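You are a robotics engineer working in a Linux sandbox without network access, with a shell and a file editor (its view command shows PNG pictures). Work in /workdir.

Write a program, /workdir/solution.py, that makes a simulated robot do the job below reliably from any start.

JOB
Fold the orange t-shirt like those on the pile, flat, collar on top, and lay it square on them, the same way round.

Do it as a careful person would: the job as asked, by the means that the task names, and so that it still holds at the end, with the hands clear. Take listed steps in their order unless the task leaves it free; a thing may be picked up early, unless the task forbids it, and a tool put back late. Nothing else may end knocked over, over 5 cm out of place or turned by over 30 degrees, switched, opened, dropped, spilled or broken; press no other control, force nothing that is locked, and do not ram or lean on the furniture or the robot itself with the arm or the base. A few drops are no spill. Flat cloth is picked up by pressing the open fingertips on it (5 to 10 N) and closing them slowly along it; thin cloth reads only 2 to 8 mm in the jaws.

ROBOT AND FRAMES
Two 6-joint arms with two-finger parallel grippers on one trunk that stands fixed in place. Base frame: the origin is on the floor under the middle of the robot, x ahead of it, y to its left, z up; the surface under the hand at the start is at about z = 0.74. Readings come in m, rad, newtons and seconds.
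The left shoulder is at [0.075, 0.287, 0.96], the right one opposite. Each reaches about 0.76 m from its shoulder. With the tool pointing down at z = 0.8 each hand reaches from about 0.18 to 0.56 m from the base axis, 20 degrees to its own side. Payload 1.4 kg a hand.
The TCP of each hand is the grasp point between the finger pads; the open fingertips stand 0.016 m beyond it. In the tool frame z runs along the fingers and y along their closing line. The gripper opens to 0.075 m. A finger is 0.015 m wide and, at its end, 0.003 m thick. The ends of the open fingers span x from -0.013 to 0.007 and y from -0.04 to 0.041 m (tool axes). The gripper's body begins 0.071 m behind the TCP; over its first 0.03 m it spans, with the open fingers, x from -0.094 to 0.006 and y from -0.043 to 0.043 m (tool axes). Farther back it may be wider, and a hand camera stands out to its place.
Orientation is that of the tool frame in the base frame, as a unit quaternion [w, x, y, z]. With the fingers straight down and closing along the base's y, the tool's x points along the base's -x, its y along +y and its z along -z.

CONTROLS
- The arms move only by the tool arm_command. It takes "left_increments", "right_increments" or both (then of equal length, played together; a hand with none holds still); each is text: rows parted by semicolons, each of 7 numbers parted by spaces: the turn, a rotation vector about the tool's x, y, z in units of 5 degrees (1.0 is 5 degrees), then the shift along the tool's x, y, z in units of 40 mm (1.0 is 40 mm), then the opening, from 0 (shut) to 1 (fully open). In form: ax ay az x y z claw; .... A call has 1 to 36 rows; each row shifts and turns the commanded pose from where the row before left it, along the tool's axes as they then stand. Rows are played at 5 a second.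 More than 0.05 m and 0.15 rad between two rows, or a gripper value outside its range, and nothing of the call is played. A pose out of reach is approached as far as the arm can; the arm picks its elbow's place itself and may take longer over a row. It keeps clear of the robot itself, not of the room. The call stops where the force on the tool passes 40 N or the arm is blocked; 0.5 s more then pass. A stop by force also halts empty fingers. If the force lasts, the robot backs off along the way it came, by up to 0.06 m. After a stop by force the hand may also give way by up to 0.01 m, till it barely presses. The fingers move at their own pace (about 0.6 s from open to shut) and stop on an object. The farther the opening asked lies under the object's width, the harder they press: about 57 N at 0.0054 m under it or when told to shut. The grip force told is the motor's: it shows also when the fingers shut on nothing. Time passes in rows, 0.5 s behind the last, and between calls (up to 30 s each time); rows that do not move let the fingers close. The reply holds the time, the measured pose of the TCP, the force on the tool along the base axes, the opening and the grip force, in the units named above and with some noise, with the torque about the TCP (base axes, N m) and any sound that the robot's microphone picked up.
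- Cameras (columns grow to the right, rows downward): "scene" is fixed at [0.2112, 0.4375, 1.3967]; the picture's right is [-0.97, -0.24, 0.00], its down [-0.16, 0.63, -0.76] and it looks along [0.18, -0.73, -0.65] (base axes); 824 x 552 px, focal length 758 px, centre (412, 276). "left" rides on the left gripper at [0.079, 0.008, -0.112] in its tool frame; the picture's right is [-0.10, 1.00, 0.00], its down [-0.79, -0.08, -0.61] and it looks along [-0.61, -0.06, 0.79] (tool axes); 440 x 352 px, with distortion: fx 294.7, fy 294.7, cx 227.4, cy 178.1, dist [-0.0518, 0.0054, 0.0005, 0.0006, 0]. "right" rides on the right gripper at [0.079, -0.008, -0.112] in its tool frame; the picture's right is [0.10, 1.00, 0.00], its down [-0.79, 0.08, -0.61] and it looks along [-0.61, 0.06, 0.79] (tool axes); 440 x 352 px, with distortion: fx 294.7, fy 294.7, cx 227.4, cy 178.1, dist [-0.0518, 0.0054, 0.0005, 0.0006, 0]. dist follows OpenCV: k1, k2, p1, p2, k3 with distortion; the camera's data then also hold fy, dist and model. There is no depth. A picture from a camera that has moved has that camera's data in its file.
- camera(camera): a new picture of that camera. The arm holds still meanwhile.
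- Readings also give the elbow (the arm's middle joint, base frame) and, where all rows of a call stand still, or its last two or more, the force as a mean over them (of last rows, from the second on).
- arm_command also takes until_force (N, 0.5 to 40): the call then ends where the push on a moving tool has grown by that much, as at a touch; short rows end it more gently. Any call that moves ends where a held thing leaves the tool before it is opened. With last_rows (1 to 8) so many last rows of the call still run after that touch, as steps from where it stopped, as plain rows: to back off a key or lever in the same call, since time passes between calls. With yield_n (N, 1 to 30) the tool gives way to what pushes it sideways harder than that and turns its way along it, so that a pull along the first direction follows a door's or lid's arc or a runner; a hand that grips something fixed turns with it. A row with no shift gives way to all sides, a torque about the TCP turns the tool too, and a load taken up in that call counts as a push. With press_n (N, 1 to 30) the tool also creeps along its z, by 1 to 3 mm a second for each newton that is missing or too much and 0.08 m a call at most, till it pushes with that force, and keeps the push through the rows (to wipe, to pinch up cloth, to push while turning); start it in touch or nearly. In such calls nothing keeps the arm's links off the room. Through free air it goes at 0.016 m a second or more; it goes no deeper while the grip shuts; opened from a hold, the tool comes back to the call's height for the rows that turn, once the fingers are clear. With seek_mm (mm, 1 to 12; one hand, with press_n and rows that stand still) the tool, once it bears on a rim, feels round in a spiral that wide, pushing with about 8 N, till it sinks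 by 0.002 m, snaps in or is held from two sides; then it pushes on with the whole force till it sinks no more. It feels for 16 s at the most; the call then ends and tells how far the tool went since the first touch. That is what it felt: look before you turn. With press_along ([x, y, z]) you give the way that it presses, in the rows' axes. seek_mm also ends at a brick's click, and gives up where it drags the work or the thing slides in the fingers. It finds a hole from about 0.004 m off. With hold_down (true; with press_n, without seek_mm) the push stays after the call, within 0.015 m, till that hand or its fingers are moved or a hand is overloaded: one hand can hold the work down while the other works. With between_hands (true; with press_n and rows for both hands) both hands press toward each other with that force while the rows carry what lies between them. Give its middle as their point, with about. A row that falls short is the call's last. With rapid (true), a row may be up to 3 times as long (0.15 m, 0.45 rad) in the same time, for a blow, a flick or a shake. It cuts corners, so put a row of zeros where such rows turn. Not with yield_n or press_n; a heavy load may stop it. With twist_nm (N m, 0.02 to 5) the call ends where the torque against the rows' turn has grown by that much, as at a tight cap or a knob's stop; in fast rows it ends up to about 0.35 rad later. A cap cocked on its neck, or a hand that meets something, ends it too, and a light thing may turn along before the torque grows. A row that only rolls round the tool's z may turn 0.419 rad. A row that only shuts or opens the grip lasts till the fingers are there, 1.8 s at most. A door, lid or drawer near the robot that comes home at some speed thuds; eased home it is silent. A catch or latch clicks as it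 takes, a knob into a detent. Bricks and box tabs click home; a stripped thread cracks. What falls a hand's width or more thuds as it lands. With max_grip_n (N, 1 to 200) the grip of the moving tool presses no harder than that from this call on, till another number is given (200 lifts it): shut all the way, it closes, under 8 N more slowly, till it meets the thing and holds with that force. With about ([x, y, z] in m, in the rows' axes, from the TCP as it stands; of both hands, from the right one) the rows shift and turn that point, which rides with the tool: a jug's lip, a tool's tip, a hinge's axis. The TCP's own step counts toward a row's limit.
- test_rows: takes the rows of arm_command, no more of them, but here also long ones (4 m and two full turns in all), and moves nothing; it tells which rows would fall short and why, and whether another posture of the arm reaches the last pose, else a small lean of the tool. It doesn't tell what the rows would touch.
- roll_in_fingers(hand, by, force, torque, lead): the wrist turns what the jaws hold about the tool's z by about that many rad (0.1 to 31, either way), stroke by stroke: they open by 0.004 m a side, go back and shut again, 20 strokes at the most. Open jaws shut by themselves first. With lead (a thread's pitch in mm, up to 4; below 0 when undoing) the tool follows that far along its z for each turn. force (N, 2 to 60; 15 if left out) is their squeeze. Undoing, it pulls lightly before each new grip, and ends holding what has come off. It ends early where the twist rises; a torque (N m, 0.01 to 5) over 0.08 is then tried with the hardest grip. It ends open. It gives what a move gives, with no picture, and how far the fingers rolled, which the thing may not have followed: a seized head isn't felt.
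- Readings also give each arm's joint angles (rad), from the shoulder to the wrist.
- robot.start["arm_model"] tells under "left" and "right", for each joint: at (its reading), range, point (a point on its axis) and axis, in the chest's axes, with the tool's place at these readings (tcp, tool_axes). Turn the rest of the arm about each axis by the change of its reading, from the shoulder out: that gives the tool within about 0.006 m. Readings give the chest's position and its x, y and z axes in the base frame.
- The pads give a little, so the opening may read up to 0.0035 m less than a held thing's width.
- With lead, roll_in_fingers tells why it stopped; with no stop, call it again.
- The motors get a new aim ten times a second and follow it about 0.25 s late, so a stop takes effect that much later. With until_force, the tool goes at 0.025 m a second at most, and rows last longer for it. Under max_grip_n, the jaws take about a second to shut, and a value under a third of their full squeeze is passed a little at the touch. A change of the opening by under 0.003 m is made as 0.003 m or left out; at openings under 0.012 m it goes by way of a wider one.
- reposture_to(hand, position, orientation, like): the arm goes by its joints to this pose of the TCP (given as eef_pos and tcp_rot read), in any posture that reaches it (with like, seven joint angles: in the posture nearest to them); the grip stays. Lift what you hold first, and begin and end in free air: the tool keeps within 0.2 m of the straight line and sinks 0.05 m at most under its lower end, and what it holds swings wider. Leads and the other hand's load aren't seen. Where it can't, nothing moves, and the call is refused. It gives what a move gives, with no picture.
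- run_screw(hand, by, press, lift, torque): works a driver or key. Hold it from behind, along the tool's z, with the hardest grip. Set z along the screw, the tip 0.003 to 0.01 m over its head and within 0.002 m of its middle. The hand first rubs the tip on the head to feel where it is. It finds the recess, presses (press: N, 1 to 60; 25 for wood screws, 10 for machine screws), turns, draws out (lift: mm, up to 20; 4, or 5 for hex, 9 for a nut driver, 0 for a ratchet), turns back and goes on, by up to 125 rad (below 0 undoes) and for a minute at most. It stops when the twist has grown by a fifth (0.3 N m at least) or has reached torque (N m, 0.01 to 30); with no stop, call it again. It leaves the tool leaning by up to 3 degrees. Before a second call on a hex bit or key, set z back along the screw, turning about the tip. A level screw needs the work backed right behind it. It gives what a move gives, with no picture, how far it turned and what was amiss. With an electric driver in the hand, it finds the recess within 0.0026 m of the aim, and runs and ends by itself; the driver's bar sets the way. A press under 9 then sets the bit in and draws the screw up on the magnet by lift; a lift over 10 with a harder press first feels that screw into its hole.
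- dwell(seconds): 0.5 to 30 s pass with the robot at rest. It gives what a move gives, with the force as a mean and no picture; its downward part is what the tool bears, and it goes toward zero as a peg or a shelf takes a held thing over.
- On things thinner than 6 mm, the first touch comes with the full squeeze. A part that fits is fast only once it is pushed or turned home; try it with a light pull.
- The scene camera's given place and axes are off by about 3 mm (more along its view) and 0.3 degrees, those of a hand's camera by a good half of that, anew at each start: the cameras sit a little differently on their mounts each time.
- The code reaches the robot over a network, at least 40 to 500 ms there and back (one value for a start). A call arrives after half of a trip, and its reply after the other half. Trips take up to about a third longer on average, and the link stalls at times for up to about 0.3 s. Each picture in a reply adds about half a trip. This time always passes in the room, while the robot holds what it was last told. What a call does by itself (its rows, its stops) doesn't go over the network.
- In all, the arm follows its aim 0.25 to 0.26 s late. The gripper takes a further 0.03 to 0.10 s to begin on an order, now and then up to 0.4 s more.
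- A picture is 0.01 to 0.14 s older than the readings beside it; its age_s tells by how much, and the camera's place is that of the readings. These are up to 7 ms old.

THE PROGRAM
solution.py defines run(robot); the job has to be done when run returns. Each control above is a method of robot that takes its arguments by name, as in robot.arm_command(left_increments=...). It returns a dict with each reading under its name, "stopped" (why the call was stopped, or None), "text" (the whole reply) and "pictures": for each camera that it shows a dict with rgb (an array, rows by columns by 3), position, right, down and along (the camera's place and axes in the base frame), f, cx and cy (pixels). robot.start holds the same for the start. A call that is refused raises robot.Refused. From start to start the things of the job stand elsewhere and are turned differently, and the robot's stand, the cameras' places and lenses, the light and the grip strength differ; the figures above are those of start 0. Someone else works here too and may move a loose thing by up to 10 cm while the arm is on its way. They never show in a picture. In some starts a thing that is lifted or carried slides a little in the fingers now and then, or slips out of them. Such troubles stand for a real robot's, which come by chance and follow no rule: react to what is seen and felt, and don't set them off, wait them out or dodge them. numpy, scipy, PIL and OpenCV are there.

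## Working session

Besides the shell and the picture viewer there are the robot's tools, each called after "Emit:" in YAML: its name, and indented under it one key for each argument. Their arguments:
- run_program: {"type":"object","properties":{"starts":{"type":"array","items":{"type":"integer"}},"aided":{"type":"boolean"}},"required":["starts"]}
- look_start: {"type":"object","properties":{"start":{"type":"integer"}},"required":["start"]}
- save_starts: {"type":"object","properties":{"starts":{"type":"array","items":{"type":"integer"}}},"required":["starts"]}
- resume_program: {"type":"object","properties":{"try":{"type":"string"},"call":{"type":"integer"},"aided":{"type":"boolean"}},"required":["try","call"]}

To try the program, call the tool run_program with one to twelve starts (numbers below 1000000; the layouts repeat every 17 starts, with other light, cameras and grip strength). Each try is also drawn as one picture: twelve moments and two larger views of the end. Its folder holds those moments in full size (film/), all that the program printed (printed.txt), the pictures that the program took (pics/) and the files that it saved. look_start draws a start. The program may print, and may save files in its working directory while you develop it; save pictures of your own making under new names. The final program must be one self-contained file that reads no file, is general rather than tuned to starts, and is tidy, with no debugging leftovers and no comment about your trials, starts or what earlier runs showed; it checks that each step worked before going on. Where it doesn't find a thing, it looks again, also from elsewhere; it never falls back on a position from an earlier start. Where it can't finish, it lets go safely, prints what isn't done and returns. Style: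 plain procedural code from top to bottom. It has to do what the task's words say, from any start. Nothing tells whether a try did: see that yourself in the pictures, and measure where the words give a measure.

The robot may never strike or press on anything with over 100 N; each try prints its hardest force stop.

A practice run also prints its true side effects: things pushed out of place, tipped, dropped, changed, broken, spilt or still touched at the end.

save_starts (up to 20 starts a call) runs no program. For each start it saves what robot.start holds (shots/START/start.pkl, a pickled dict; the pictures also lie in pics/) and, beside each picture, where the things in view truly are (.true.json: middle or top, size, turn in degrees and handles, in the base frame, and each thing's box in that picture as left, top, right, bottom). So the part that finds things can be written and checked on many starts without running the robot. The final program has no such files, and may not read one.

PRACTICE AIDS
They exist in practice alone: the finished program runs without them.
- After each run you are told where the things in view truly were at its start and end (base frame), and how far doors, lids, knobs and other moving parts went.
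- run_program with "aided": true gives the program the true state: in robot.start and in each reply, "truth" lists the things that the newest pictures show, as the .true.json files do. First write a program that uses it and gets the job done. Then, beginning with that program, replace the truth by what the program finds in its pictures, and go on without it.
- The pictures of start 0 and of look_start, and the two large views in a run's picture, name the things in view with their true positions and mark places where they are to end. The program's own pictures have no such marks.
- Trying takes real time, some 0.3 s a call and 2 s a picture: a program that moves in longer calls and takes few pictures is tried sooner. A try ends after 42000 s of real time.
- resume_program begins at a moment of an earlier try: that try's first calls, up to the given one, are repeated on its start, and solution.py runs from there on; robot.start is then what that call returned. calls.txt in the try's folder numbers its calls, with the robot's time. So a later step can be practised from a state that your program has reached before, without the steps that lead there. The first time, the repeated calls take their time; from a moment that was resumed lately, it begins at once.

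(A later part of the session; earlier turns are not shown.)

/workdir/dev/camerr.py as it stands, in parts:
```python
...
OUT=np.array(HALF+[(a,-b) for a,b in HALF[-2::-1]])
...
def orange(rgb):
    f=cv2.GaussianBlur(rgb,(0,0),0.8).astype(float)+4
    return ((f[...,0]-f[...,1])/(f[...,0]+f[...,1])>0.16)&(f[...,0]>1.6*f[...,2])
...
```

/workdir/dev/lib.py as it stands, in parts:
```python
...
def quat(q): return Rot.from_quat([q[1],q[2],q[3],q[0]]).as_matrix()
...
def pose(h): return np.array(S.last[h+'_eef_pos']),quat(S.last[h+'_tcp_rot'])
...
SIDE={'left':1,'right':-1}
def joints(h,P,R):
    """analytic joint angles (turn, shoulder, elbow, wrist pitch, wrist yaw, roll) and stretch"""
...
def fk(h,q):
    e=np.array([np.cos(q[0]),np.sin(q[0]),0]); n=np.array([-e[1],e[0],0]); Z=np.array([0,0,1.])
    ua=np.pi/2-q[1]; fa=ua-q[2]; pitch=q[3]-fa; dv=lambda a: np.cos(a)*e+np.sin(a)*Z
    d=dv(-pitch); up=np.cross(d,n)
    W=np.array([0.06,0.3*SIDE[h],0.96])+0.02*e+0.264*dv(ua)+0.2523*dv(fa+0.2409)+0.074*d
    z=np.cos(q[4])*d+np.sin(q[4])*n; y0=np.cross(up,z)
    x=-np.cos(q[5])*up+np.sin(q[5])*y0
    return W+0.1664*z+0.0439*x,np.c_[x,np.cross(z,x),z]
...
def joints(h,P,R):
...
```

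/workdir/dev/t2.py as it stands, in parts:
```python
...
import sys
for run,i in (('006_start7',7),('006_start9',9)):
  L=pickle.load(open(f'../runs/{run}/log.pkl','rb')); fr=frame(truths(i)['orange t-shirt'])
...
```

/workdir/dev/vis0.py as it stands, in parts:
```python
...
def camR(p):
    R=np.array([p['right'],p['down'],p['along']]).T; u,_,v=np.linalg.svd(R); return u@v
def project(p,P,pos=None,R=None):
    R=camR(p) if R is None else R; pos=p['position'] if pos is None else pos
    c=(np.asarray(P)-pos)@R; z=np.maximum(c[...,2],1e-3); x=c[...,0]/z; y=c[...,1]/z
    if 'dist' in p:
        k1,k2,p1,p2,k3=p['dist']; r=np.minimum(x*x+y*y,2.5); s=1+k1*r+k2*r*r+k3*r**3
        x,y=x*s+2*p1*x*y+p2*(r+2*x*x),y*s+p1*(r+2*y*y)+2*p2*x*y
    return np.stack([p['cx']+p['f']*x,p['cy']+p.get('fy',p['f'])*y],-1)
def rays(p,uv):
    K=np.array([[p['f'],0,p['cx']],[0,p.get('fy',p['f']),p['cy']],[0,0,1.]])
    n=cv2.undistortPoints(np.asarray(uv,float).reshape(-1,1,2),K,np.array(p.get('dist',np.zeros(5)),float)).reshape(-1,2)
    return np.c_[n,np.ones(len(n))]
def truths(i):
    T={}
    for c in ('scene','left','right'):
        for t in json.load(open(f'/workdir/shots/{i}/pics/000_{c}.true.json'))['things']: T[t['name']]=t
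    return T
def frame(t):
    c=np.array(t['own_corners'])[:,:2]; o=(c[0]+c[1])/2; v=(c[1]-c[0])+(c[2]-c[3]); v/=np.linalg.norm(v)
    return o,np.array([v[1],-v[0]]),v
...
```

```bash
cd /workdir/dev; cat vis0.py; echo -----; cat camerr.py; echo -----; cat t3.py; echo -----; cat t4.py; echo ----; cat fake.py; echo ----; cat e3.py; cat mont.py; ls ../runs/007_start15 ../runs/007_start15/pics; cat ../runs/007_start15/calls.txt
```

```text
import numpy as np, cv2, pickle, json
from scipy.spatial.transform import Rotation as Rot
np.set_printoptions(precision=4, suppress=True, linewidth=160)
def camR(p):
    R=np.array([p['right'],p['down'],p['along']]).T; u,_,v=np.linalg.svd(R); return u@v
def project(p,P,pos=None,R=None):
    R=camR(p) if R is None else R; pos=p['position'] if pos is None else pos
    c=(np.asarray(P)-pos)@R; z=np.maximum(c[...,2],1e-3); x=c[...,0]/z; y=c[...,1]/z
    if 'dist' in p:
        k1,k2,p1,p2,k3=p['dist']; r=np.minimum(x*x+y*y,2.5); s=1+k1*r+k2*r*r+k3*r**3
        x,y=x*s+2*p1*x*y+p2*(r+2*x*x),y*s+p1*(r+2*y*y)+2*p2*x*y
    return np.stack([p['cx']+p['f']*x,p['cy']+p.get('fy',p['f'])*y],-1)
def rays(p,uv):
    K=np.array([[p['f'],0,p['cx']],[0,p.get('fy',p['f']),p['cy']],[0,0,1.]])
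    n=cv2.undistortPoints(np.asarray(uv,float).reshape(-1,1,2),K,np.array(p.get('dist',np.zeros(5)),float)).reshape(-1,2)
    return np.c_[n,np.ones(len(n))]
def truths(i):
    T={}
    for c in ('scene','left','right'):
        for t in json.load(open(f'/workdir/shots/{i}/pics/000_{c}.true.json'))['things']: T[t['name']]=t
    return T
def frame(t):
    c=np.array(t['own_corners'])[:,:2]; o=(c[0]+c[1])/2; v=(c[1]-c[0])+(c[2]-c[3]); v/=np.linalg.norm(v)
    return o,np.array([v[1],-v[0]]),v
if __name__=='__main__':
    for i in range(17):
        T=truths(i); o,u,v=frame(T['orange t-shirt']); b=T.get('folded blue t-shirt',{'centre':None,'yaw':0})
        print(i,o,np.degrees(np.arctan2(u[1],u[0])).round(1),b['centre'],b['yaw']+90,((np.array(T['orange t-shirt']['own_corners']+[T['orange t-shirt']['neck']])[:,:2]-o)@np.c_[u,v]).ravel().round(3))
    s=pickle.load(open('/workdir/shots/9/start.pkl','rb')); p=s['pictures']['scene']
    o,u,v=frame(truths(9)['orange t-shirt'])
    a,b=np.meshgrid(np.arange(0.53,-0.03,-0.0005),np.arange(0.3,-0.3,-0.0005),indexing='ij')
    P=np.dstack([o+a[...,None]*u+b[...,None]*v,np.full(a.shape,0.743)])
    uv=project(p,P).astype('f4'); im=cv2.remap(p['rgb'],uv[...,0],uv[...,1],cv2.INTER_CUBIC)
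    for k in range(-3,4): cv2.line(im,(600-200*k,0),(600-200*k,1120),(0,0,255),1)
    for k in range(6): cv2.line(im,(0,1060-200*k),(1200,1060-200*k),(0,0,255),1)
    cv2.imwrite('/tmp/a.png',im[...,::-1])
-----
from vis0 import *
from scipy.optimize import least_squares
HALF=[(0,0.1825),(0.296,0.1825),(0.279,0.22),(0.378,0.281),(0.387,0.275),(0.455,0.153),(0.487,0.070),(0.499,0.057),(0.487,0.03),(0.484,0)]
OUT=np.array(HALF+[(a,-b) for a,b in HALF[-2::-1]])
def sdist(P,poly=OUT):
    A=poly; D=np.roll(poly,-1,0)-A
    t=np.clip(((P[:,None]-A)*D).sum(-1)/(D*D).sum(-1),0,1); E=P[:,None]-A-t[...,None]*D
    d=np.linalg.norm(E,axis=-1); k=d.argmin(1); i=np.arange(len(P))
    return d[i,k]*np.sign(D[k,0]*E[i,k,1]-D[k,1]*E[i,k,0])
def orange(rgb):
    f=cv2.GaussianBlur(rgb,(0,0),0.8).astype(float)+4
    return ((f[...,0]-f[...,1])/(f[...,0]+f[...,1])>0.16)&(f[...,0]>1.6*f[...,2])
def gripmask(c):
    ims=np.array([pickle.load(open(f'/workdir/shots/{i}/start.pkl','rb'))['pictures'][c]['rgb'] for i in range(17)]).astype(float)
    g=(ims.max(-1)<100)&(np.ptp(ims,axis=-1)<14)
    m=(g.mean(0)>0.6).astype('u1'); m[275:]=1
    return cv2.dilate(m,np.ones((25,25),'u1'))
def edgepts(p,gm=None,step=3):
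    m=orange(p['rgb']).astype('u1'); m=cv2.morphologyEx(m,cv2.MORPH_OPEN,np.ones((3,3),'u1'))
    cs,_=cv2.findContours(m,cv2.RETR_EXTERNAL,cv2.CHAIN_APPROX_NONE)
    cs=[c[:,0] for c in cs if cv2.contourArea(c)>150]
    if not cs: return np.zeros((0,2))
    uv=np.vstack(cs)[::step]; H,W=m.shape
    ok=(uv[:,0]>3)&(uv[:,1]>3)&(uv[:,0]<W-4)&(uv[:,1]<H-4)
    if gm is not None: ok&=gm[uv[:,1],uv[:,0]]==0
    return uv[ok]+0.5
def fitcam(p,uv,tcp,o,u,v,sp=0.02):
    r=rays(p,uv); R=camR(p)
    def res(x):
        Q=Rot.from_rotvec(x[:3]).as_matrix(); pos=tcp+x[3:]+Q@(p['position']-tcp); d=r@(Q@R).T
        s=(0.743-pos[2])/d[:,2]; P=pos+s[:,None]*d
        return np.r_[sdist((P[:,:2]-o)@np.c_[u,v])/s*p['f'],x[3:]/sp]
    x=np.zeros(6)
    for fs in (10,3,1): x=least_squares(res,x,loss='cauchy',f_scale=fs,x_scale=0.01).x
    return x,np.median(np.abs(res(x)))
if __name__=='__main__':
  for c in ('left','right'):
    gm=gripmask(c); np.save(f'gm_{c}.npy',gm)
    for i in range(17):
        s=pickle.load(open(f'/workdir/shots/{i}/start.pkl','rb')); p=s['pictures'][c]
        uv=edgepts(p,gm); x,e=fitcam(p,uv,np.array(s[c+'_eef_pos']),*frame(truths(i)['orange t-shirt']))
        print(c,i,len(uv),'rot',np.degrees(x[:3]).round(1),'tcp',(x[3:]*1000).round(1),e.round(2),p['f'],p['cx'],p['cy'])
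-----
from camerr import *
import lib
def views(run,c):
    L=pickle.load(open(f'../runs/{run}/log.pkl','rb')); out=[]
    for tag,r in L:
        if 'left_eef_pos' in r: last=r
        if tag!='cal_'+c: continue
        p=r['pictures'][c]; uv=edgepts(p,np.load(f'gm_{c}.npy'))
        P=np.array(last[c+'_eef_pos']); R=lib.quat(last[c+'_tcp_rot'])
        out.append(dict(p=p,r=rays(p,uv),P=P,R=R,q=lib.joints(c,P,R)[0]))
    return out
def corr(c,V,x,mode):
    q=V['q']; P0,R0=lib.fk(c,q); dq=x[:6].copy()
    if mode>=2:
        rad=np.hypot(P0[0]-0.06,P0[1]-0.3*lib.SIDE[c]); dq[1]+=x[12]*(rad-0.35); dq[2]+=x[13]*(rad-0.35)
    P1,R1=lib.fk(c,q+dq); Q=R1@R0.T
    if mode>=1: Q=Q@V['R']@Rot.from_rotvec(x[6:9]).as_matrix()@V['R'].T; P1=P1+V['R']@x[9:12]
    return Q,P1-P0
def resid(V,Q,t,fr):
    o,u,v=fr; p=V['p']; pos=V['P']+t+Q@(p['position']-V['P']); d=V['r']@(Q@camR(p)).T
    s=(0.743-pos[2])/d[:,2]; P=pos+s[:,None]*d
    return sdist((P[:,:2]-o)@np.c_[u,v])/s*p['f']
if __name__=='__main__':
  fr=frame(truths(7)['orange t-shirt'])
  for c in ('left','right'):
    Vs=views('006_start7',c)
    for mode in (0,1,2):
        x=np.zeros(14)
        f=lambda x: np.r_[np.concatenate([resid(V,*corr(c,V,x,mode),fr) for V in Vs]),x[:9]/0.05,x[9:12]/0.01,x[12:]/0.1]
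        for fs in (10,3,1): x=least_squares(f,x,loss='cauchy',f_scale=fs,x_scale=0.01).x
        print(c,mode,np.degrees(x[:9]).round(1),(x[9:12]*1000).round(1),np.degrees(x[12:]).round(1),[round(float(np.median(np.abs(resid(V,*corr(c,V,x,mode),fr)))),1) for V in Vs])
    for V in Vs:
        Q,t=corr(c,V,x,mode)
        g=lambda y: np.r_[resid(V,Rot.from_rotvec(y[:3]).as_matrix()@Q,t+y[3:],fr),y[3:]/0.001,y[:3]/0.01]
        y=least_squares(g,np.zeros(6),loss='soft_l1',f_scale=1,x_scale=0.01).x
        print('   ',np.degrees(V['q']).round(0),np.degrees(Rot.from_matrix(Q).as_rotvec()).round(1),(t*1000).round(1),'extra',np.degrees(y[:3]).round(2),(y[3:]*1000).round(1))
-----
from camerr import *
import lib
# finger silhouettes in the tool frame
for c in ('left','right'):
    s=pickle.load(open('../shots/0/start.pkl','rb')); p=s['pictures'][c]; P=np.array(s[c+'_eef_pos']); R=lib.quat(s[c+'_tcp_rot'])
    print(c,(p['position']-P)@R,(R.T@camR(p)).T)
    if c=='left':
        for uv in ((147,147),(110,192),(16,283),(153,283),(302,133),(345,190),(437,272),(300,280),(226,283),(85,318),(400,306)):
            d=R.T@camR(p)@rays(p,[uv])[0]; C=(p['position']-P)@R; print(uv,C+d*(0.007-C[0])/d[0])
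def hull(p,P,R,gap):
    m=np.zeros(p['rgb'].shape[:2],'u1'); g=gap/2
    for s in (-1,1):
        F=np.array([[0.008,s*(g-0.001),0.018],[0.008,s*(g+0.004),0.018],[-0.013,s*(g-0.001),0.018],[0.008,s*(g+0.024),-0.066],[0.008,s*(g-0.001),-0.07],[-0.06,s*(g-0.001),-0.06]])
        cv2.fillConvexPoly(m,cv2.convexHull(project(p,P+F@R.T).astype('i4')),1)
    F=np.array([[x,y,z] for x in (0.008,-0.094) for y in (-0.065,0.065) for z in (-0.062,-0.09)])
    cv2.fillConvexPoly(m,cv2.convexHull(project(p,P+F@R.T).astype('i4')),1)
    return m
ims=[]
L=pickle.load(open('../runs/007_start15/log.pkl','rb'))
for tag,r in L:
    if 'left_eef_pos' in r: last=r
    for c,p in r['pictures'].items():
        if c=='scene' or not tag.startswith(('over','fold1','closed')) : continue
        m=hull(p,np.array(last[c+'_eef_pos']),lib.quat(last[c+'_tcp_rot']),last[c+'_finger_gap']); im=p['rgb'].copy()
        cv2.drawContours(im,cv2.findContours(m,cv2.RETR_LIST,cv2.CHAIN_APPROX_NONE)[0],-1,(0,255,0),1); ims.append(im)
for c in ('left',):
  for i in (0,5,9):
    s=pickle.load(open(f'../shots/{i}/start.pkl','rb')); p=s['pictures'][c]; m=hull(p,np.array(s[c+'_eef_pos']),lib.quat(s[c+'_tcp_rot']),0.075); im=p['rgb'].copy()
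    cv2.drawContours(im,cv2.findContours(m,cv2.RETR_LIST,cv2.CHAIN_APPROX_NONE)[0],-1,(0,255,0),1); ims.append(im)
ims=ims[:5]+ims[-3:]
cv2.imwrite('/tmp/a.png',np.vstack([np.hstack(ims[:4]),np.hstack(ims[4:])])[...,::-1])
----
# dry run: a stand-in robot that follows commands exactly, to catch crashes and bad rows
import sys,pickle,runpy,numpy as np
from scipy.spatial.transform import Rotation as Rot
sys.path.insert(0,'/workdir/dev'); from vis0 import truths
class Fake:
    Refused=RuntimeError
    def __init__(s,i):
        s.start=pickle.load(open(f'/workdir/shots/{i}/start.pkl','rb')); s.start['truth']=list(truths(i).values()); s.r=dict(s.start); s.r['text']='t: 0'; s.rows=0
    def arm_command(s,**k):
        r=dict(s.r); r['stopped']=None; n=0
        for h in ('left','right'):
            if h+'_increments' not in k: continue
            p=np.array(r[h+'_eef_pos']); q=r[h+'_tcp_rot']; R=Rot.from_quat([*q[1:],q[0]]); rows=k[h+'_increments'].split(';'); n=len(rows); assert n<=36
            for row in rows:
                a=np.array(row.split(),float); assert np.linalg.norm(a[:3])*np.radians(5)<0.1501 and np.linalg.norm(a[3:6])*0.04<0.0501 and 0<=a[6]<=1,(h,row)
                p=p+R.apply(a[3:6]*0.04); R=R*Rot.from_rotvec(np.radians(a[:3]*5))
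                if 'until_force' in k and p[2]<0.76: p[2]=0.758; r['stopped']='stopped'; break
            q=R.as_quat(); r[h+'_eef_pos']=list(p); r[h+'_tcp_rot']=[q[3],*q[:3]]; r[h+'_finger_gap']=max(0.004,a[6]*0.075)
        r['t']+=0.2*n+0.7; s.r=r; return r
    def camera(s,camera): return dict(s.r)
if __name__=='__main__':
    runpy.run_path('/workdir/solution.py')['run'](Fake(int(sys.argv[1])))
----
def rows(a,path):
    out=[]; p,R=a[0],a[1]
    for q,Q,g in path:
        w=np.degrees(Rot.from_matrix(R.T@Q).as_rotvec())/5; d=R.T@(np.array(q)-p)/0.04
        out.append(' '.join(f'{v:.5f}' for v in (*w,*d,g))); p,R=np.array(q,float),Q
    return ';'.join(out)
def run(robot):
    init(robot); t=truth(); o,u,v=shirt_frame(t['orange t-shirt'])
    travel(left=park('left'),right=park('right')); cam('scene','a')
    if abs(o[0]-0.197)<0.002:
      for y,z,yaw,tilt,td in [(-0.15,0.742,0,0,0),(0.1,0.742,0,0,0),(0.1,0.742,0,15,180),(0.1,0.742,0,30,180),(0.1,0.742,0,25,0),(-0.15,0.742,-45,0,0),(-0.15,0.742,-90,0,0),(-0.15,0.742,-90,30,-90),(-0.15,0.742,-170,0,0),(0.1,0.742,-90,0,0),(0.1,0.80,0,0,0),(0.1,0.85,0,0,0),(0.1,0.9,0,0,0),(0.1,0.95,0,20,0),(0.1,0.742,0,45,-90),(0.1,0.742,-45,0,0)]:
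        R=tool(yaw,tilt,td); P0=at([0.29,y,z],R)
        path=[(np.array([0.3,0.15,0.9]),tool(yaw/2,0),0.4),(P0,R,0.4)]+[(P0-[0.008*k,0,0],R,0.4) for k in range(1,28)]
        r=robot.test_rows(left_increments=rows(S.cmd['left'],path))
        print((y,z,yaw,tilt,td),'x of row k = 0.29-0.008*(k-2)',r['text'][:260].replace('\n',' | '))
    for h in ('left','right'):
        s=SIDE[h]
        poses=[best_look(h,np.r_[o+a*u+b*v,0.74]) for a,b in ((0.2,0),(0.1,0.1*s),(0.35,0.15*s),(0.3,-0.05*s))]
        for yaw,tilt,P in ((0,0,[0.25,0.05*s,0.97]),(-70*s,0,[0.35,0.15*s,0.95]),(-110*s,0,[0.4,0.1*s,0.92]),(0,15,[0.45,0.1*s,0.9]),(0,0,[0.25,0.1*s,0.85]),(0,0,[0.25,0.05*s,0.97])):
            poses.append((np.array(P),tool(yaw,tilt)))
        for P,R in poses:
            travel(**{h:(P,R,1)}); cam(h,'cal')
        travel(**{h:park(h)})
    dump()
import sys,cv2,numpy as np,glob,os
# mont.py out cols height files...
out,cols,H=sys.argv[1],int(sys.argv[2]),int(sys.argv[3]); ims=[]
for f in sys.argv[4:]:
    im=cv2.imread(f); im=cv2.resize(im,(round(im.shape[1]*H/im.shape[0]),H),interpolation=cv2.INTER_AREA if H<im.shape[0] else cv2.INTER_CUBIC)
    cv2.putText(im,os.path.basename(f)[:-4],(4,16),0,0.55,(0,255,255),1,cv2.LINE_AA); ims.append(im)
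rows=[np.hstack(ims[i:i+cols]) for i in range(0,len(ims),cols)]
W=max(r.shape[1] for r in rows)
cv2.imwrite(out,np.vstack([np.pad(r,((0,0),(0,W-r.shape[1]),(0,0))) for r in rows]))
../runs/007_start15:
calls.txt
film
film.png
log.pkl
pics
printed.txt
solution.py

../runs/007_start15/pics:
000_left.json
000_left.png
000_right.json
000_right.png
000_scene.json
000_scene.png
003_right.json
003_right.png
007_right.json
007_right.png
011_left.json
011_left.png
015_left.json
015_left.png
017_left.json
017_left.png
018_right.json
018_right.png
023_scene.json
023_scene.png
025_right.json
025_right.png
031_left.json
031_left.png
035_left.json
035_left.png
038_right.json
038_right.png
042_right.json
042_right.png
045_right.json
045_right.png
046_left.json
046_left.png
051_right.json
051_right.png
054_scene.json
054_scene.png
1 2.6 s arm_command
2 3.8 s arm_command
3 4.0 s camera
4 6.2 s arm_command
5 9.5 s arm_command
6 9.8 s camera
7 11.9 s arm_command
8 13.9 s arm_command
9 14.2 s camera
10 16.7 s arm_command
11 19.1 s arm_command
12 19.3 s camera
13 23.4 s arm_command
14 23.7 s camera
15 24.1 s camera
16 27.0 s arm_command
17 30.6 s arm_command
18 30.9 s camera
19 34.4 s arm_command
20 34.7 s camera
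21 37.8 s arm_command
22 42.2 s arm_command
23 43.4 s arm_command
24 43.7 s camera
25 46.0 s arm_command
26 49.9 s arm_command
27 50.2 s camera
28 52.3 s arm_command
29 54.3 s arm_command
30 54.5 s camera
31 57.0 s arm_command
32 60.0 s arm_command
33 60.2 s camera
34 64.2 s arm_command
35 64.4 s camera
36 64.8 s camera
37 67.1 s arm_command
38 70.5 s arm_command
39 73.9 s arm_command
40 74.1 s camera
41 77.2 s arm_command
42 77.5 s camera
```

View /workdir/start0/pics/000_scene.png

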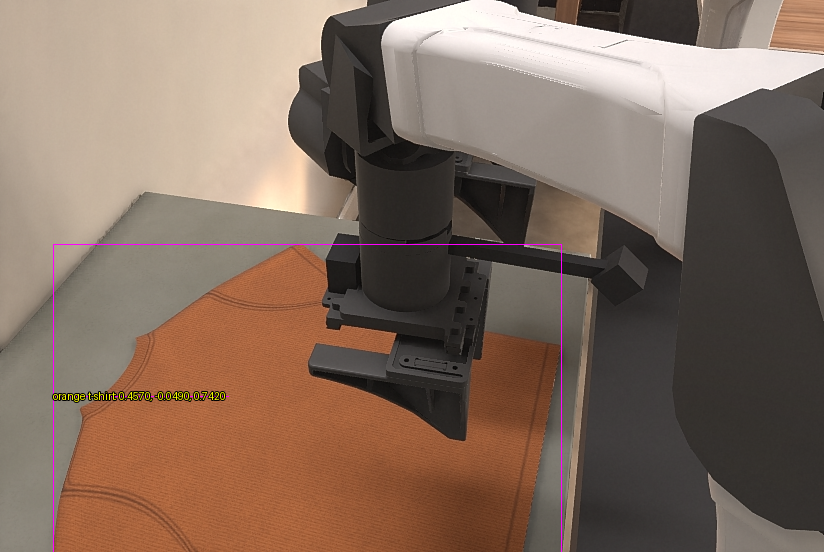

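View /workdir/runs/007_start15/film.png

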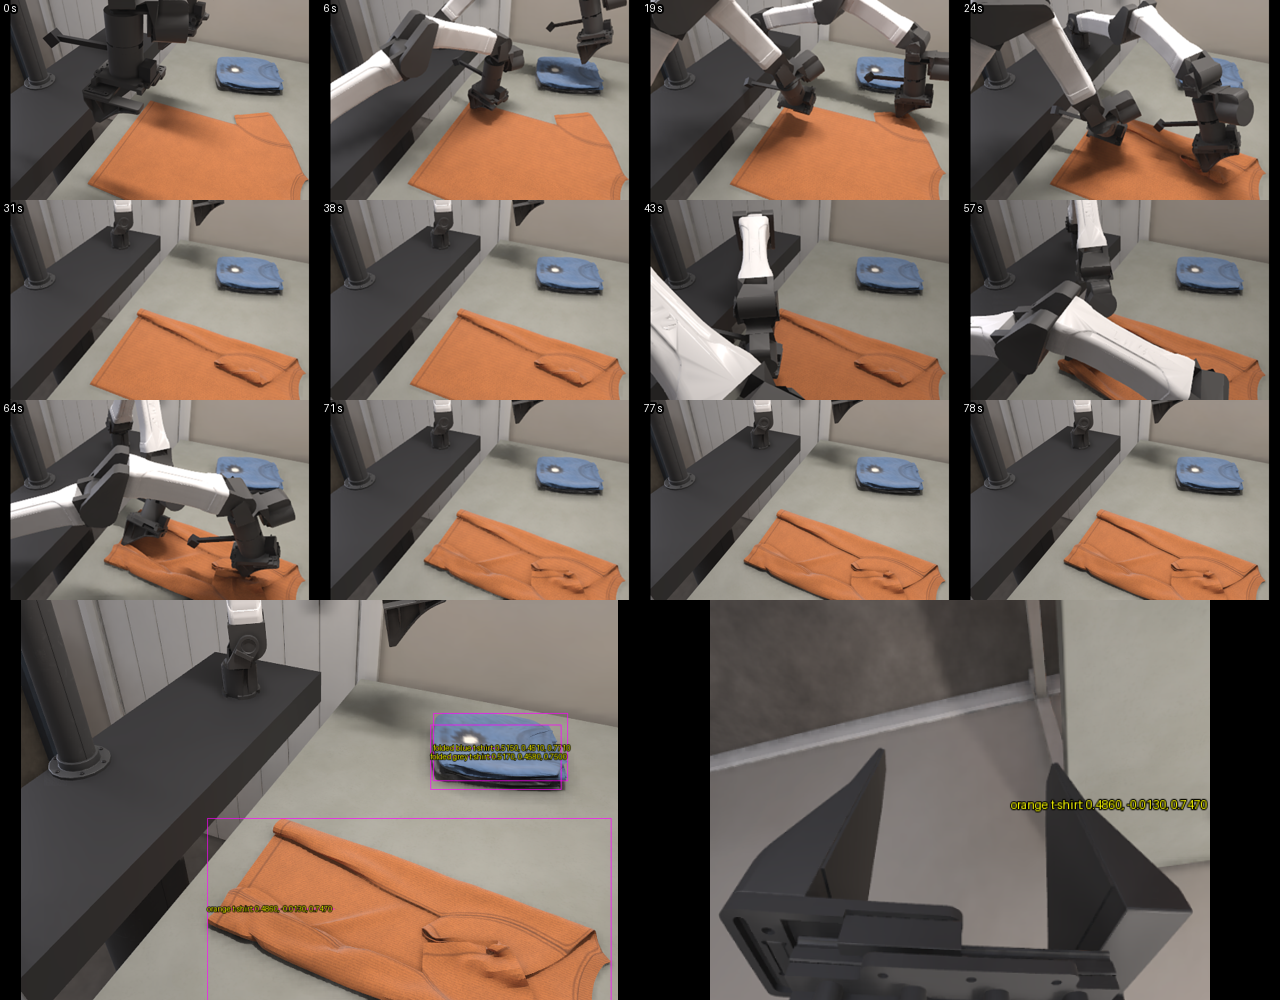

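```bash
cd /workdir/runs/007_start15/pics; python3 ../../../dev/mont.py /tmp/m.png 2 552 000_scene.png 023_scene.png 054_scene.png 051_right.png; cat ../printed.txt | cut -c1-220 | head -70
```

```text
   pinch pose left [0.5949 0.2364 0.742 ] yaw -1 tilt 15
   pinch pose right [0.2579 0.1682 0.742 ] yaw -19 tilt -6
[1] travel t=2.6 wall=2 left p=[0.5538 0.3945 0.878 ] err=[-5.8755  0.5988  0.5407] rot=[0.1 1.1 0.8] F=[-3.8, -1.7, -1.0] gap=0.036 gf=0.0 stop=None
[1] travel t=2.6 wall=2 right p=[0.2567 0.1683 0.8277] err=[ 1.1544 -0.2928  0.8316] rot=[-0.1 -0.5  1. ] F=[-2.7, -5.1, -0.3] gap=0.0305 gf=0.1 stop=None
[2] down t=3.8 wall=2 right p=[0.2582 0.167  0.7839] err=[ 1.5256 -1.5928  1.6288] rot=[-0.7 -0.8 -0.4] F=[-0.9, -0.6, 1.5] gap=0.0305 gf=0.0 stop=None
[3] cam right over wall=3
[4] touch t=6.2 wall=16 right p=[0.2561 0.1694 0.7669] err=[-0.5744  0.8072 24.6288] rot=[ 0.   0.  -0.4] F=[-2.1, -4.6, 1.2] gap=0.0305 gf=0.1 stop=stopped in row 4 (right hand): the force on the tool changed by as much
   !! ["stopped in row 4 (right hand): the force on the tool changed by as much as was asked; the commanded pose now lies on the row's line, as far along as the tool got"]
   tip z 0.7496133247210758
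[5] close t=9.5 wall=57 right p=[0.256  0.1716 0.7647] err=[-0.6744  3.0072  3.4288] rot=[ 0.7  0.4 -0.5] F=[3.6, 3.4, 6.6] gap=0.0 gf=41.9 stop=None
[6] cam right closed wall=60
[7] lean t=11.9 wall=82 right p=[0.2526 0.12   0.7959] err=[-1.733  -7.2413 -7.5173] rot=[-3.   1.  -1.4] F=[1.4, 1.8, -1.6] gap=0.0 gf=41.6 stop=None
[7] lean t=11.9 wall=82 left p=[0.5558 0.3947 0.878 ] err=[-3.8755  0.7988  0.5407] rot=[0.2 0.5 0.5] F=[0.5, 0.6, 1.0] gap=0.036 gf=0.0 stop=None
[8] over t=13.9 wall=84 left p=[0.58   0.2367 0.7857] err=[-7.8815  0.2159  3.4335] rot=[-0.1  1.4 -0.4] F=[-0.8, 0.3, 0.5] gap=0.036 gf=0.1 stop=None
[9] cam left over wall=84
[10] touch t=16.7 wall=102 left p=[0.5821 0.2363 0.7617] err=[-5.7815 -0.1841 19.4335] rot=[-0.1  0.9 -0.2] F=[4.5, -0.8, 3.7] gap=0.036 gf=0.2 stop=stopped in row 5 (left hand): the force on the tool changed by as much 
   !! ["stopped in row 5 (left hand): the force on the tool changed by as much as was asked; the commanded pose now lies on the row's line, as far along as the tool got"]
   tip z 0.7444397901284728
[11] close t=19.1 wall=142 left p=[0.5841 0.2368 0.7605] err=[-3.7815  0.3159  6.2335] rot=[-0.1  0.5 -0.1] F=[0.9, -0.3, 6.3] gap=0.0027 gf=53.8 stop=None
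[12] cam left closed wall=148
[13] fold t=23.4 wall=208 left p=[ 0.5783 -0.0095  0.7805] err=[-3.0951  5.1161  3.03  ] rot=[1.4 0.3 0.2] F=[-0.1, 0.6, 1.1] gap=0.0025 gf=54.0 stop=None
[13] fold t=23.4 wall=208 right p=[0.2553 0.0429 0.7716] err=[-0.318  -3.4834 -3.2818] rot=[-1.7  0.  -1.7] F=[-1.8, -1.1, 1.4] gap=0.0 gf=41.6 stop=None
[14] cam left folded wall=212
[15] cam right folded wall=217
[16] release t=27.0 wall=243 left p=[ 0.5473 -0.0097  0.866 ] err=[ 2.242  -0.8708 -1.0454] rot=[-0.3 -0.2 -0.1] F=[4.6, -3.1, 0.3] gap=0.0257 gf=0.0 stop=None
[16] release t=27.0 wall=243 right p=[ 0.2684 -0.0167  0.8495] err=[ 1.6873  0.0742 -4.1005] rot=[-1.1 -0.5 -1.9] F=[-0.9, 1.1, -1.2] gap=0.0265 gf=0.0 stop=None
[17] travel t=30.6 wall=245 left p=[0.2983 0.4499 0.9545] err=[-1.7 -0.1  4.5] rot=[0.6 0.4 1.2] F=[3.1, 1.0, 0.2] gap=0.075 gf=0.1 stop=None
[17] travel t=30.6 wall=245 right p=[ 0.2953 -0.4497  0.9527] err=[-4.7  0.3  2.7] rot=[-0.3 -0.3 -1.2] F=[0.2, 0.0, -1.2] gap=0.075 gf=0.1 stop=None
[18] cam scene fold1 wall=247
[19] look t=34.4 wall=249 right p=[ 0.3721 -0.0424  1.1144] err=[ 0.162   0.2123 -2.861 ] rot=[-1.3 -1.1  0.1] F=[-2.2, -0.7, -1.8] gap=0.075 gf=0.0 stop=None
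[20] cam right fold1 wall=249
[21] travel t=37.8 wall=251 right p=[ 0.2912 -0.4464  0.9547] err=[-8.8  3.6  4.7] rot=[ 0.5  0.6 -2.3] F=[2.0, -1.8, 0.9] gap=0.075 gf=0.0 stop=None
   pinch pose right [ 0.588  -0.2496  0.742 ] yaw -1 tilt 12
   pinch pose left [ 0.2531 -0.1718  0.742 ] yaw 17 tilt -9
[22] travel t=42.2 wall=254 right p=[ 0.5379 -0.4118  0.8822] err=[-10.3981  -5.7821   4.7407] rot=[-1.   0.5 -1.5] F=[-4.2, 0.8, 0.3] gap=0.036 gf=0.1 stop=None
[22] travel t=42.2 wall=254 left p=[ 0.2534 -0.1743  0.8343] err=[ 1.8935 -2.3684  6.8453] rot=[-0.6 -0.3 -0.3] F=[-0.3, 2.7, 1.9] gap=0.0302 gf=0.0 stop=None
[23] down t=43.4 wall=255 left p=[ 0.253  -0.1715  0.7887] err=[0.3595 0.4316 5.8633] rot=[ 1.  -0.1  1.1] F=[-3.0, 3.6, 0.9] gap=0.0302 gf=0.1 stop=None
[24] cam left over wall=256
[25] touch t=46.0 wall=267 left p=[ 0.2512 -0.1732  0.7676] err=[-1.4405 -1.2684 24.7633] rot=[-0.1  1.3  1.1] F=[3.0, -4.0, 3.2] gap=0.0302 gf=0.1 stop=stopped in row 5 (left hand): the force on the tool changed by as m
   !! ["stopped in row 5 (left hand): the force on the tool changed by as much as was asked; the commanded pose now lies on the row's line, as far along as the tool got"]
   tip z 0.7494556155297912
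[26] close t=49.9 wall=320 left p=[ 0.2519 -0.1759  0.7664] err=[-0.7405 -3.9684  8.6633] rot=[-0.5  1.   0.8] F=[-2.7, 5.0, 2.9] gap=0.002 gf=53.5 stop=None
[27] cam left closed wall=325
[28] lean t=52.3 wall=359 left p=[ 0.2486 -0.1234  0.8001] err=[-2.0631  7.3818 -3.3173] rot=[3.5 1.6 1.7] F=[1.8, -1.4, -1.1] gap=0.0018 gf=53.8 stop=None
[28] lean t=52.3 wall=359 right p=[ 0.5383 -0.4119  0.8826] err=[-9.9981 -5.8821  5.1407] rot=[-1.   0.4 -1.5] F=[-1.1, -0.7, -0.2] gap=0.036 gf=0.0 stop=None
[29] over t=54.3 wall=389 right p=[ 0.579  -0.2553  0.786 ] err=[-2.7475 -5.8222  3.8943] rot=[-0.6 -0.9 -0.4] F=[-4.9, -0.4, 0.4] gap=0.036 gf=0.1 stop=None
[30] cam right over wall=394
[31] touch t=57.0 wall=429 right p=[ 0.5759 -0.2561  0.7615] err=[-5.8475 -6.6222 19.3943] rot=[-0.6  0.3 -0.9] F=[-5.0, -0.2, 0.8] gap=0.036 gf=0.1 stop=stopped in row 5 (right hand): the force on the tool changed by as
   !! ["stopped in row 5 (right hand): the force on the tool changed by as much as was asked; the commanded pose now lies on the row's line, as far along as the tool got"]
   tip z 0.7441916658172392
[32] close t=60.0 wall=472 right p=[ 0.5749 -0.2547  0.7597] err=[-6.8475 -5.2222  6.0943] rot=[-0.   0.2 -1.3] F=[-6.2, 0.6, 4.2] gap=0.002 gf=53.9 stop=None
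[33] cam right closed wall=476
[34] fold t=64.2 wall=548 right p=[ 0.578  -0.0066  0.7776] err=[-3.4719 -9.1525  0.0785] rot=[-1.1  1.2 -0.4] F=[-5.4, -3.7, 2.4] gap=0.0018 gf=53.7 stop=None
[34] fold t=64.2 wall=548 left p=[ 0.2536 -0.0464  0.7756] err=[-0.5672  3.4257  1.5547] rot=[2.7 1.1 3. ] F=[-1.2, 0.3, 0.7] gap=0.0018 gf=54.4 stop=None
[35] cam right folded wall=551
[36] cam left folded wall=555
[37] release t=67.1 wall=573 right p=[ 0.5463 -0.0015  0.8622] err=[ 2.1773 -3.858  -5.2536] rot=[-0.5  0.2 -0.7] F=[5.5, 2.2, 0.5] gap=0.0257 gf=0.1 stop=None
[37] release t=67.1 wall=573 left p=[0.2681 0.0114 0.8541] err=[ 1.4617 -1.3826  1.0609] rot=[1.5 0.1 2.2] F=[0.0, 0.4, -1.6] gap=0.0257 gf=0.2 stop=None
[38] travel t=70.5 wall=575 left p=[0.2964 0.4464 0.9629] err=[-3.6 -3.6 12.9] rot=[ 0.6 -0.1  2.1] F=[0.4, 0.3, -1.8] gap=0.0745 gf=0.0 stop=None
[38] travel t=70.5 wall=575 right p=[ 0.2911 -0.4492  0.9571] err=[-8.9  0.8  7.1] rot=[-1.5  0.6 -2.5] F=[1.3, -0.8, 0.6] gap=0.075 gf=0.1 stop=None
[39] look t=73.9 wall=577 right p=[ 0.3742 -0.0411  1.117 ] err=[ 2.262   1.5123 -0.261 ] rot=[-1.5 -1.  -0.7] F=[-2.6, -1.4, -2.6] gap=0.075 gf=0.0 stop=None
[40] cam right fold2 wall=577
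[41] travel t=77.2 wall=579 right p=[ 0.2896 -0.4446  0.957 ] err=[-10.4   5.4   7. ] rot=[ 0.4  0.6 -3.1] F=[1.8, -0.8, 0.4] gap=0.075 gf=0.0 stop=None
[42] cam scene fold2 wall=580
```

View /tmp/m.png

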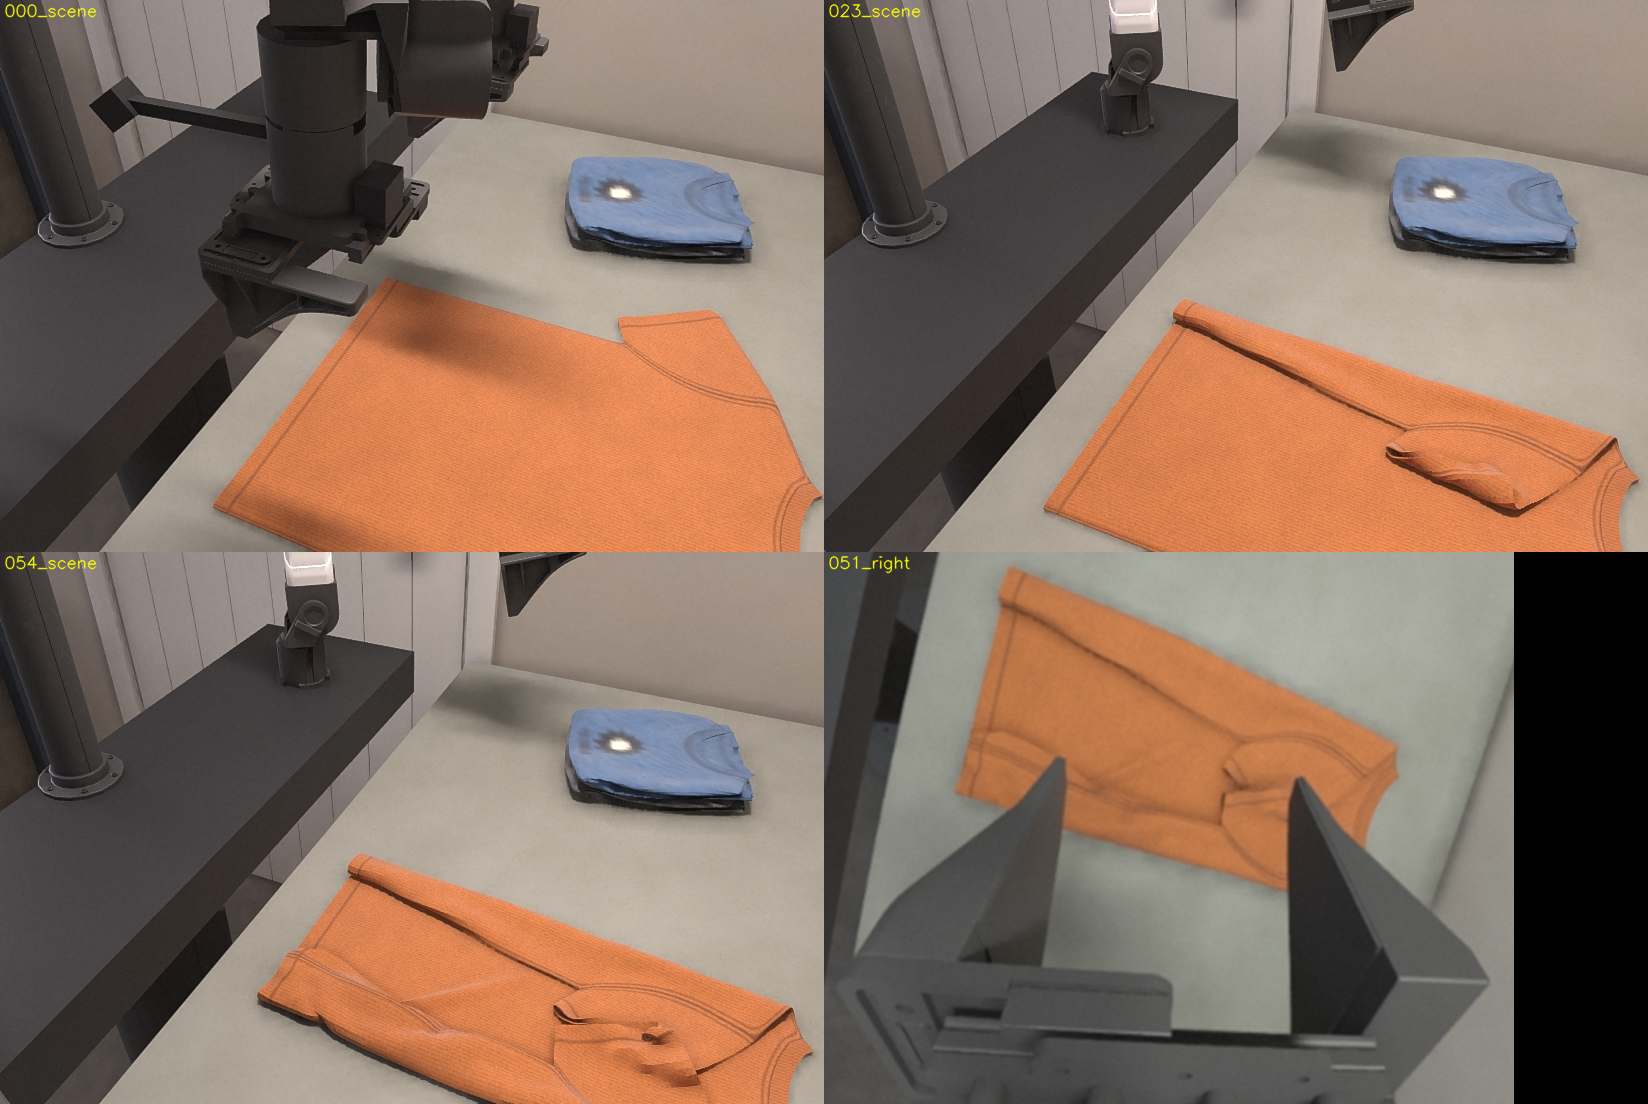

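```bash
cd /workdir/dev; cat > t5.py <<'EOF'
from vis0 import *
from camerr import OUT, orange
import lib
def gripper_mask(p,P,R,gap):
    m=np.zeros(p['rgb'].shape[:2],'u1'); g=gap/2
    parts=[[[0.008,s*(g-0.001),0.018],[0.008,s*(g+0.004),0.018],[-0.013,s*(g-0.001),0.018],[0.008,s*(g+0.029),-0.066],[0.008,s*(g-0.001),-0.07],[-0.06,s*(g-0.001),-0.06]] for s in (-1,1)]
    parts.append([[x,y,z] for x in (0.008,-0.094) for y in (-0.062,0.062) for z in (-0.064,-0.09)])
    for F in parts: cv2.fillConvexPoly(m,cv2.convexHull(project(p,P+np.array(F)@R.T).astype('i4')),1)
    return cv2.dilate(m,np.ones((13,13),'u1'))>0
def edges(p,hidden=None,step=4):
    f=cv2.GaussianBlur(p['rgb'],(0,0),0.8).astype(float)+4
    m=cv2.morphologyEx(orange(p['rgb']).astype('u1'),cv2.MORPH_OPEN,np.ones((3,3),'u1'))
    cs=[c[:,0] for c in cv2.findContours(m,cv2.RETR_EXTERNAL,cv2.CHAIN_APPROX_NONE)[0] if cv2.contourArea(c)>150]
    uv=np.vstack(cs); t=np.vstack([np.roll(c,-4,0)-np.roll(c,4,0) for c in cs]).astype(float); t/=np.linalg.norm(t,axis=1,keepdims=True)+1e-9
    H,W=m.shape; ok=(uv[:,0]>3)&(uv[:,1]>3)&(uv[:,0]<W-4)&(uv[:,1]<H-4)
    if hidden is not None: ok&=~hidden[uv[:,1],uv[:,0]]
    uv,t=uv[ok][::step]+0.5,t[ok][::step]
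    return rays(p,uv),rays(p,uv+t)
def views(run,c,tags=('cal_',)):
    L=pickle.load(open(f'../runs/{run}/log.pkl','rb')); out=[]
    for tag,r in L:
        if 'left_eef_pos' in r: last=r
        if not (tag.endswith('_'+c) and tag.startswith(tags)): continue
        p=r['pictures'][c]; P=np.array(last[c+'_eef_pos']); R=lib.quat(last[c+'_tcp_rot'])
        a,b=edges(p,gripper_mask(p,P,R,last[c+'_finger_gap']))
        out.append(dict(p=p,r=a,r2=b,P=P,R=R,q=lib.joints(c,P,R)[0],C=camR(p),c=c))
    return out
def ground(V,Q,t,r,z=0.743):
    p=V['p']; pos=V['P']+t+Q@(p['position']-V['P']); d=r@(Q@V['C']).T
    s=(z-pos[2])/np.minimum(d[:,2],-0.05); return (pos+s[:,None]*d)[:,:2],s
def match(V,Q,t,poly):
    P,s=ground(V,Q,t,V['r']); T=ground(V,Q,t,V['r2'])[0]-P; T/=np.linalg.norm(T,axis=1,keepdims=True)+1e-12
    A=poly; D=np.roll(poly,-1,0)-A; U=D/np.linalg.norm(D,axis=1,keepdims=True)
    k=np.clip(((P[:,None]-A)*D).sum(-1)/(D*D).sum(-1),0,1); d=np.linalg.norm(P[:,None]-A-k[...,None]*D,axis=-1)
    d=d+0.2*(T@U.T<0.75); j=d.argmin(1); N=np.c_[U[:,1],-U[:,0]]
    return A[j],N[j],d[np.arange(len(j)),j],s
def model(V,x,mode):
    c=V['c']; q=V['q']; P0,R0=lib.fk(c,q); dq=x[:6].copy()
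    if mode>=1:
        W=P0-0.1*R0[:,2]; rad=np.hypot(W[0]-0.06,W[1]-0.3*lib.SIDE[c]); dq[1]+=x[6]*(rad-0.35); dq[2]+=x[7]*(rad-0.35)
    if mode>=2: dq+=x[8:14]*V.get('dir',0)
    P1,R1=lib.fk(c,q+dq)
    return R1@R0.T,P1-P0
def icp(Vs,pose,n,prior,poly,scales=(0.04,0.03,0.02,0.012,0.008,0.005,0.003,0.002,0.002,0.0015,0.0015),x=None):
    x=np.zeros(n) if x is None else x
    for sc in scales:
        M=[match(V,*pose(i,x),poly) for i,V in enumerate(Vs)]
        def res(x): return np.concatenate([((ground(V,*pose(i,x),V['r'])[0]-m[0])*m[1]).sum(1)/(1+(m[2]/sc)**2)/(0.001+m[3]*0.004)/3 for i,(V,m) in enumerate(zip(Vs,M))]+[x/prior])
        r=res(x); J=np.stack([(res(x+1e-5*e)-r)/1e-5 for e in np.eye(n)],1); x=x-np.linalg.lstsq(J,r,rcond=None)[0]
    return x,[np.percentile(m[2],70)*1000 for m in M]
if __name__=='__main__':
  for run,i in (('006_start7',7),('006_start9',9)):
    o,u,v=frame(truths(i)['orange t-shirt']); poly=o+OUT[::-1]@np.array([u,v])
    for c in ('left','right'):
        Vs=views(run,c)
        if not Vs: continue
        for mode in (0,1):
            x,e=icp(Vs,lambda i,x: model(Vs[i],x,mode),8,np.array([.01,.015,.02,.05,.05,.05,.05,.05]),poly)
            print(run,c,mode,np.degrees(x).round(2),np.round(e,1))
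        for V in Vs:
            Q,t=model(V,x,mode)
            y,e=icp([V],lambda i,y:(Rot.from_rotvec(y[:3]).as_matrix()@Q,t+y[3:]),6,np.array([.02]*3+[.003]*3),poly)
            print('   ',np.degrees(V['q']).round(0),np.degrees(Rot.from_matrix(Q).as_rotvec()).round(1),(t*1000).round(1),'extra',np.degrees(y[:3]).round(2),(y[3:]*1000).round(1),np.round(e,1),len(V['r']))
EOF
python3 t5.py
```

```text
006_start7 left 0 [ 0.33  0.47 -0.59  2.25  0.01 -1.79  0.    0.  ] [2.6 3.4 5.  2.3 3.3 1.3 3.4 2.2 5.7 4.2]
006_start7 left 1 [ 0.32  0.39 -0.48  2.18  0.01 -1.8   0.09  0.3 ] [2.6 3.4 5.  2.3 3.3 1.3 3.3 2.3 5.6 4.2]
    [ -28.   18.   66.   83.  -26. -110.] [1.  2.7 1.9] [-2.1  4.1 -2.4] extra [-0.21  0.02 -0.43] [-0.2 -0.1  1.1] [1.5] 150
    [ -13.  -24.  108.   81.  -31. -111.] [0.3 3.  1.8] [-2.8  2.4 -0.9] extra [-0.54 -0.12 -0.33] [ 0.2 -0.5 -0.1] [0.9] 94
    [   1.   20.   65.   79.  -31. -111.] [-0.5  3.   1.8] [-3.3  2.7 -2.7] extra [-0.45 -0.52 -0.22] [ 0.6 -0.4  0.1] [2.7] 104
    [ -28.   30.   49.   81.  -26. -111.] [0.9 2.8 1.9] [-1.8  4.4 -3.6] extra [-0.21  0.18 -0.16] [-0.1 -0.1  0.6] [1.2] 164
    [-47.  16.  90.  75.  -1. -48.] [1.6 1.4 2.1] [-3.3  4.7  1.3] extra [0.38 0.04 0.04] [-0.3  1.3  1.5] [0.7] 104
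    [-32.  19.  89.  72.  -0.  36.] [1.1 1.8 2.1] [-6.4  4.8  1.3] extra [-0.1   0.04 -0.23] [0.1 0.1 0.5] [0.7] 157
    [-37.  30.  80.  70.  -0.  72.] [1.3 1.7 2.1] [-6.   6.6  0.2] extra [ 0.33 -0.1  -0.36] [ 0.   1.4 -0.1] [0.9] 74
    [-27.  34.  77.  56.   6. -26.] [0.6 1.9 2.1] [-5.6  4.2 -1.2] extra [-0.26  0.2  -0.45] [ 0.3  0.3 -0. ] [1.4] 105
    [-41.  16. 118.  47.   0. -40.] [1.4 1.5 2.1] [-4.   4.   1.4] extra [ 0.99 -0.25  0.02] [1.2 3.4 0.8] [0.4] 107
    [-47.  15.  90.  73.   0. -46.] [1.5 1.4 2.1] [-3.3  4.9  0.9] extra [ 0.5  -0.17  0.01] [0.  1.5 1.6] [0.7] 96
006_start7 right 0 [-0.03  1.09 -1.3   1.27 -0.71 -2.31  0.    0.  ] [1.4 2.  3.3 1.1 1.2 4.8 3.3 3.8 0.9 0.8]
006_start7 right 1 [-0.05  0.79 -0.9   1.04 -0.7  -2.37  0.49  1.33] [1.3 2.3 3.5 1.1 1.6 4.9 3.8 4.1 0.8 0.8]
    [ 25.  -0.  87.  73.  25. 105.] [-1.2 -0.7  1.8] [-0.1 -1.7 -2.1] extra [-0.14  0.04  0.38] [ 0.2  0.2 -0.5] [0.8] 139
    [ 11.  -6.  98.  82.  27. 107.] [-0.8 -0.4  2. ] [-0.8 -1.5 -0.4] extra [0.29 0.07 0.01] [ 0.2  0.3 -0.5] [0.8] 74
    [ -2.  27.  57.  82.  31. 110.] [-1.2 -0.1  1.8] [-1.3 -1.3 -4.6] extra [ 0.45 -0.22  0.22] [ 0.2  0.5 -0. ] [1.] 94
    [ 27.  27.  53.  81.  26. 110.] [-1.2 -0.6  1.8] [-0.5 -1.9 -4.9] extra [ 0.03 -0.01  0.14] [ 0.1  0.2 -0.4] [0.9] 168
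    [47. 16. 88. 76.  1. 48.] [-1.1  0.1  2.3] [ 1.5 -3.5 -0.1] extra [-0.16  0.05 -0.04] [-0.  -0.  -0.9] [0.4] 90
    [ 32.  19.  89.  72.   0. -36.] [-1.   0.4  2.3] [ 2.7 -2.7  0.4] extra [0.62 0.57 0.2 ] [-0.4  1.6 -0.8] [0.5] 119
    [ 37.  30.  80.  70.   0. -72.] [-1.1  0.4  2.3] [ 2.3 -1.9 -1. ] extra [ 0.36  0.13 -0.07] [0.2 0.  0.4] [0.3] 78
    [27. 35. 77. 56. -6. 25.] [-1.7  0.6  2.1] [-0.1 -4.6 -2.4] extra [ 0.47 -0.04  0.81] [ 0.7  1.9 -0.6] [0.8] 100
    [ 41.  15. 119.  47.  -1.  40.] [-1.   0.2  2.3] [ 2.  -3.1  0.3] extra [-0.1  -0.14  0.12] [ 0.4 -0.2  0.1] [0.2] 120
    [47. 15. 90. 73. -0. 46.] [-1.2  0.1  2.3] [ 1.6 -3.5 -0.2] extra [-0.04 -0.08  0.09] [ 0.1  0.1 -0.9] [0.5] 90
006_start9 left 0 [ 0.08  0.43  0.72  1.92 -0.41 -1.85  0.    0.  ] [2.  3.9 1.5]
006_start9 left 1 [-0.04  0.38  0.59  2.05 -0.29 -1.86  0.44  0.76] [1.8 4.7 1.5]
    [ -29.   15.   69.   81.  -25. -109.] [1.3 3.7 1.5] [-5.6  2.5 -7.3] extra [ 0.24 -0.04 -0.11] [0.  0.3 0.7] [1.5] 148
    [ -11.  -35.  113.   82.  -30. -109.] [-0.   3.8  1.4] [-5.2  0.7 -5.2] extra [-0.6   0.06 -0.1 ] [ 0.3 -0.6 -0.3] [1.2] 122
    [-36.  19.  68.  73.  27. 110.] [0.6 2.3 1.4] [ -6.9   4.3 -10.1] extra [-0.06 -0.04 -0.17] [ 0.1 -0.1 -0.2] [1.4] 111
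```

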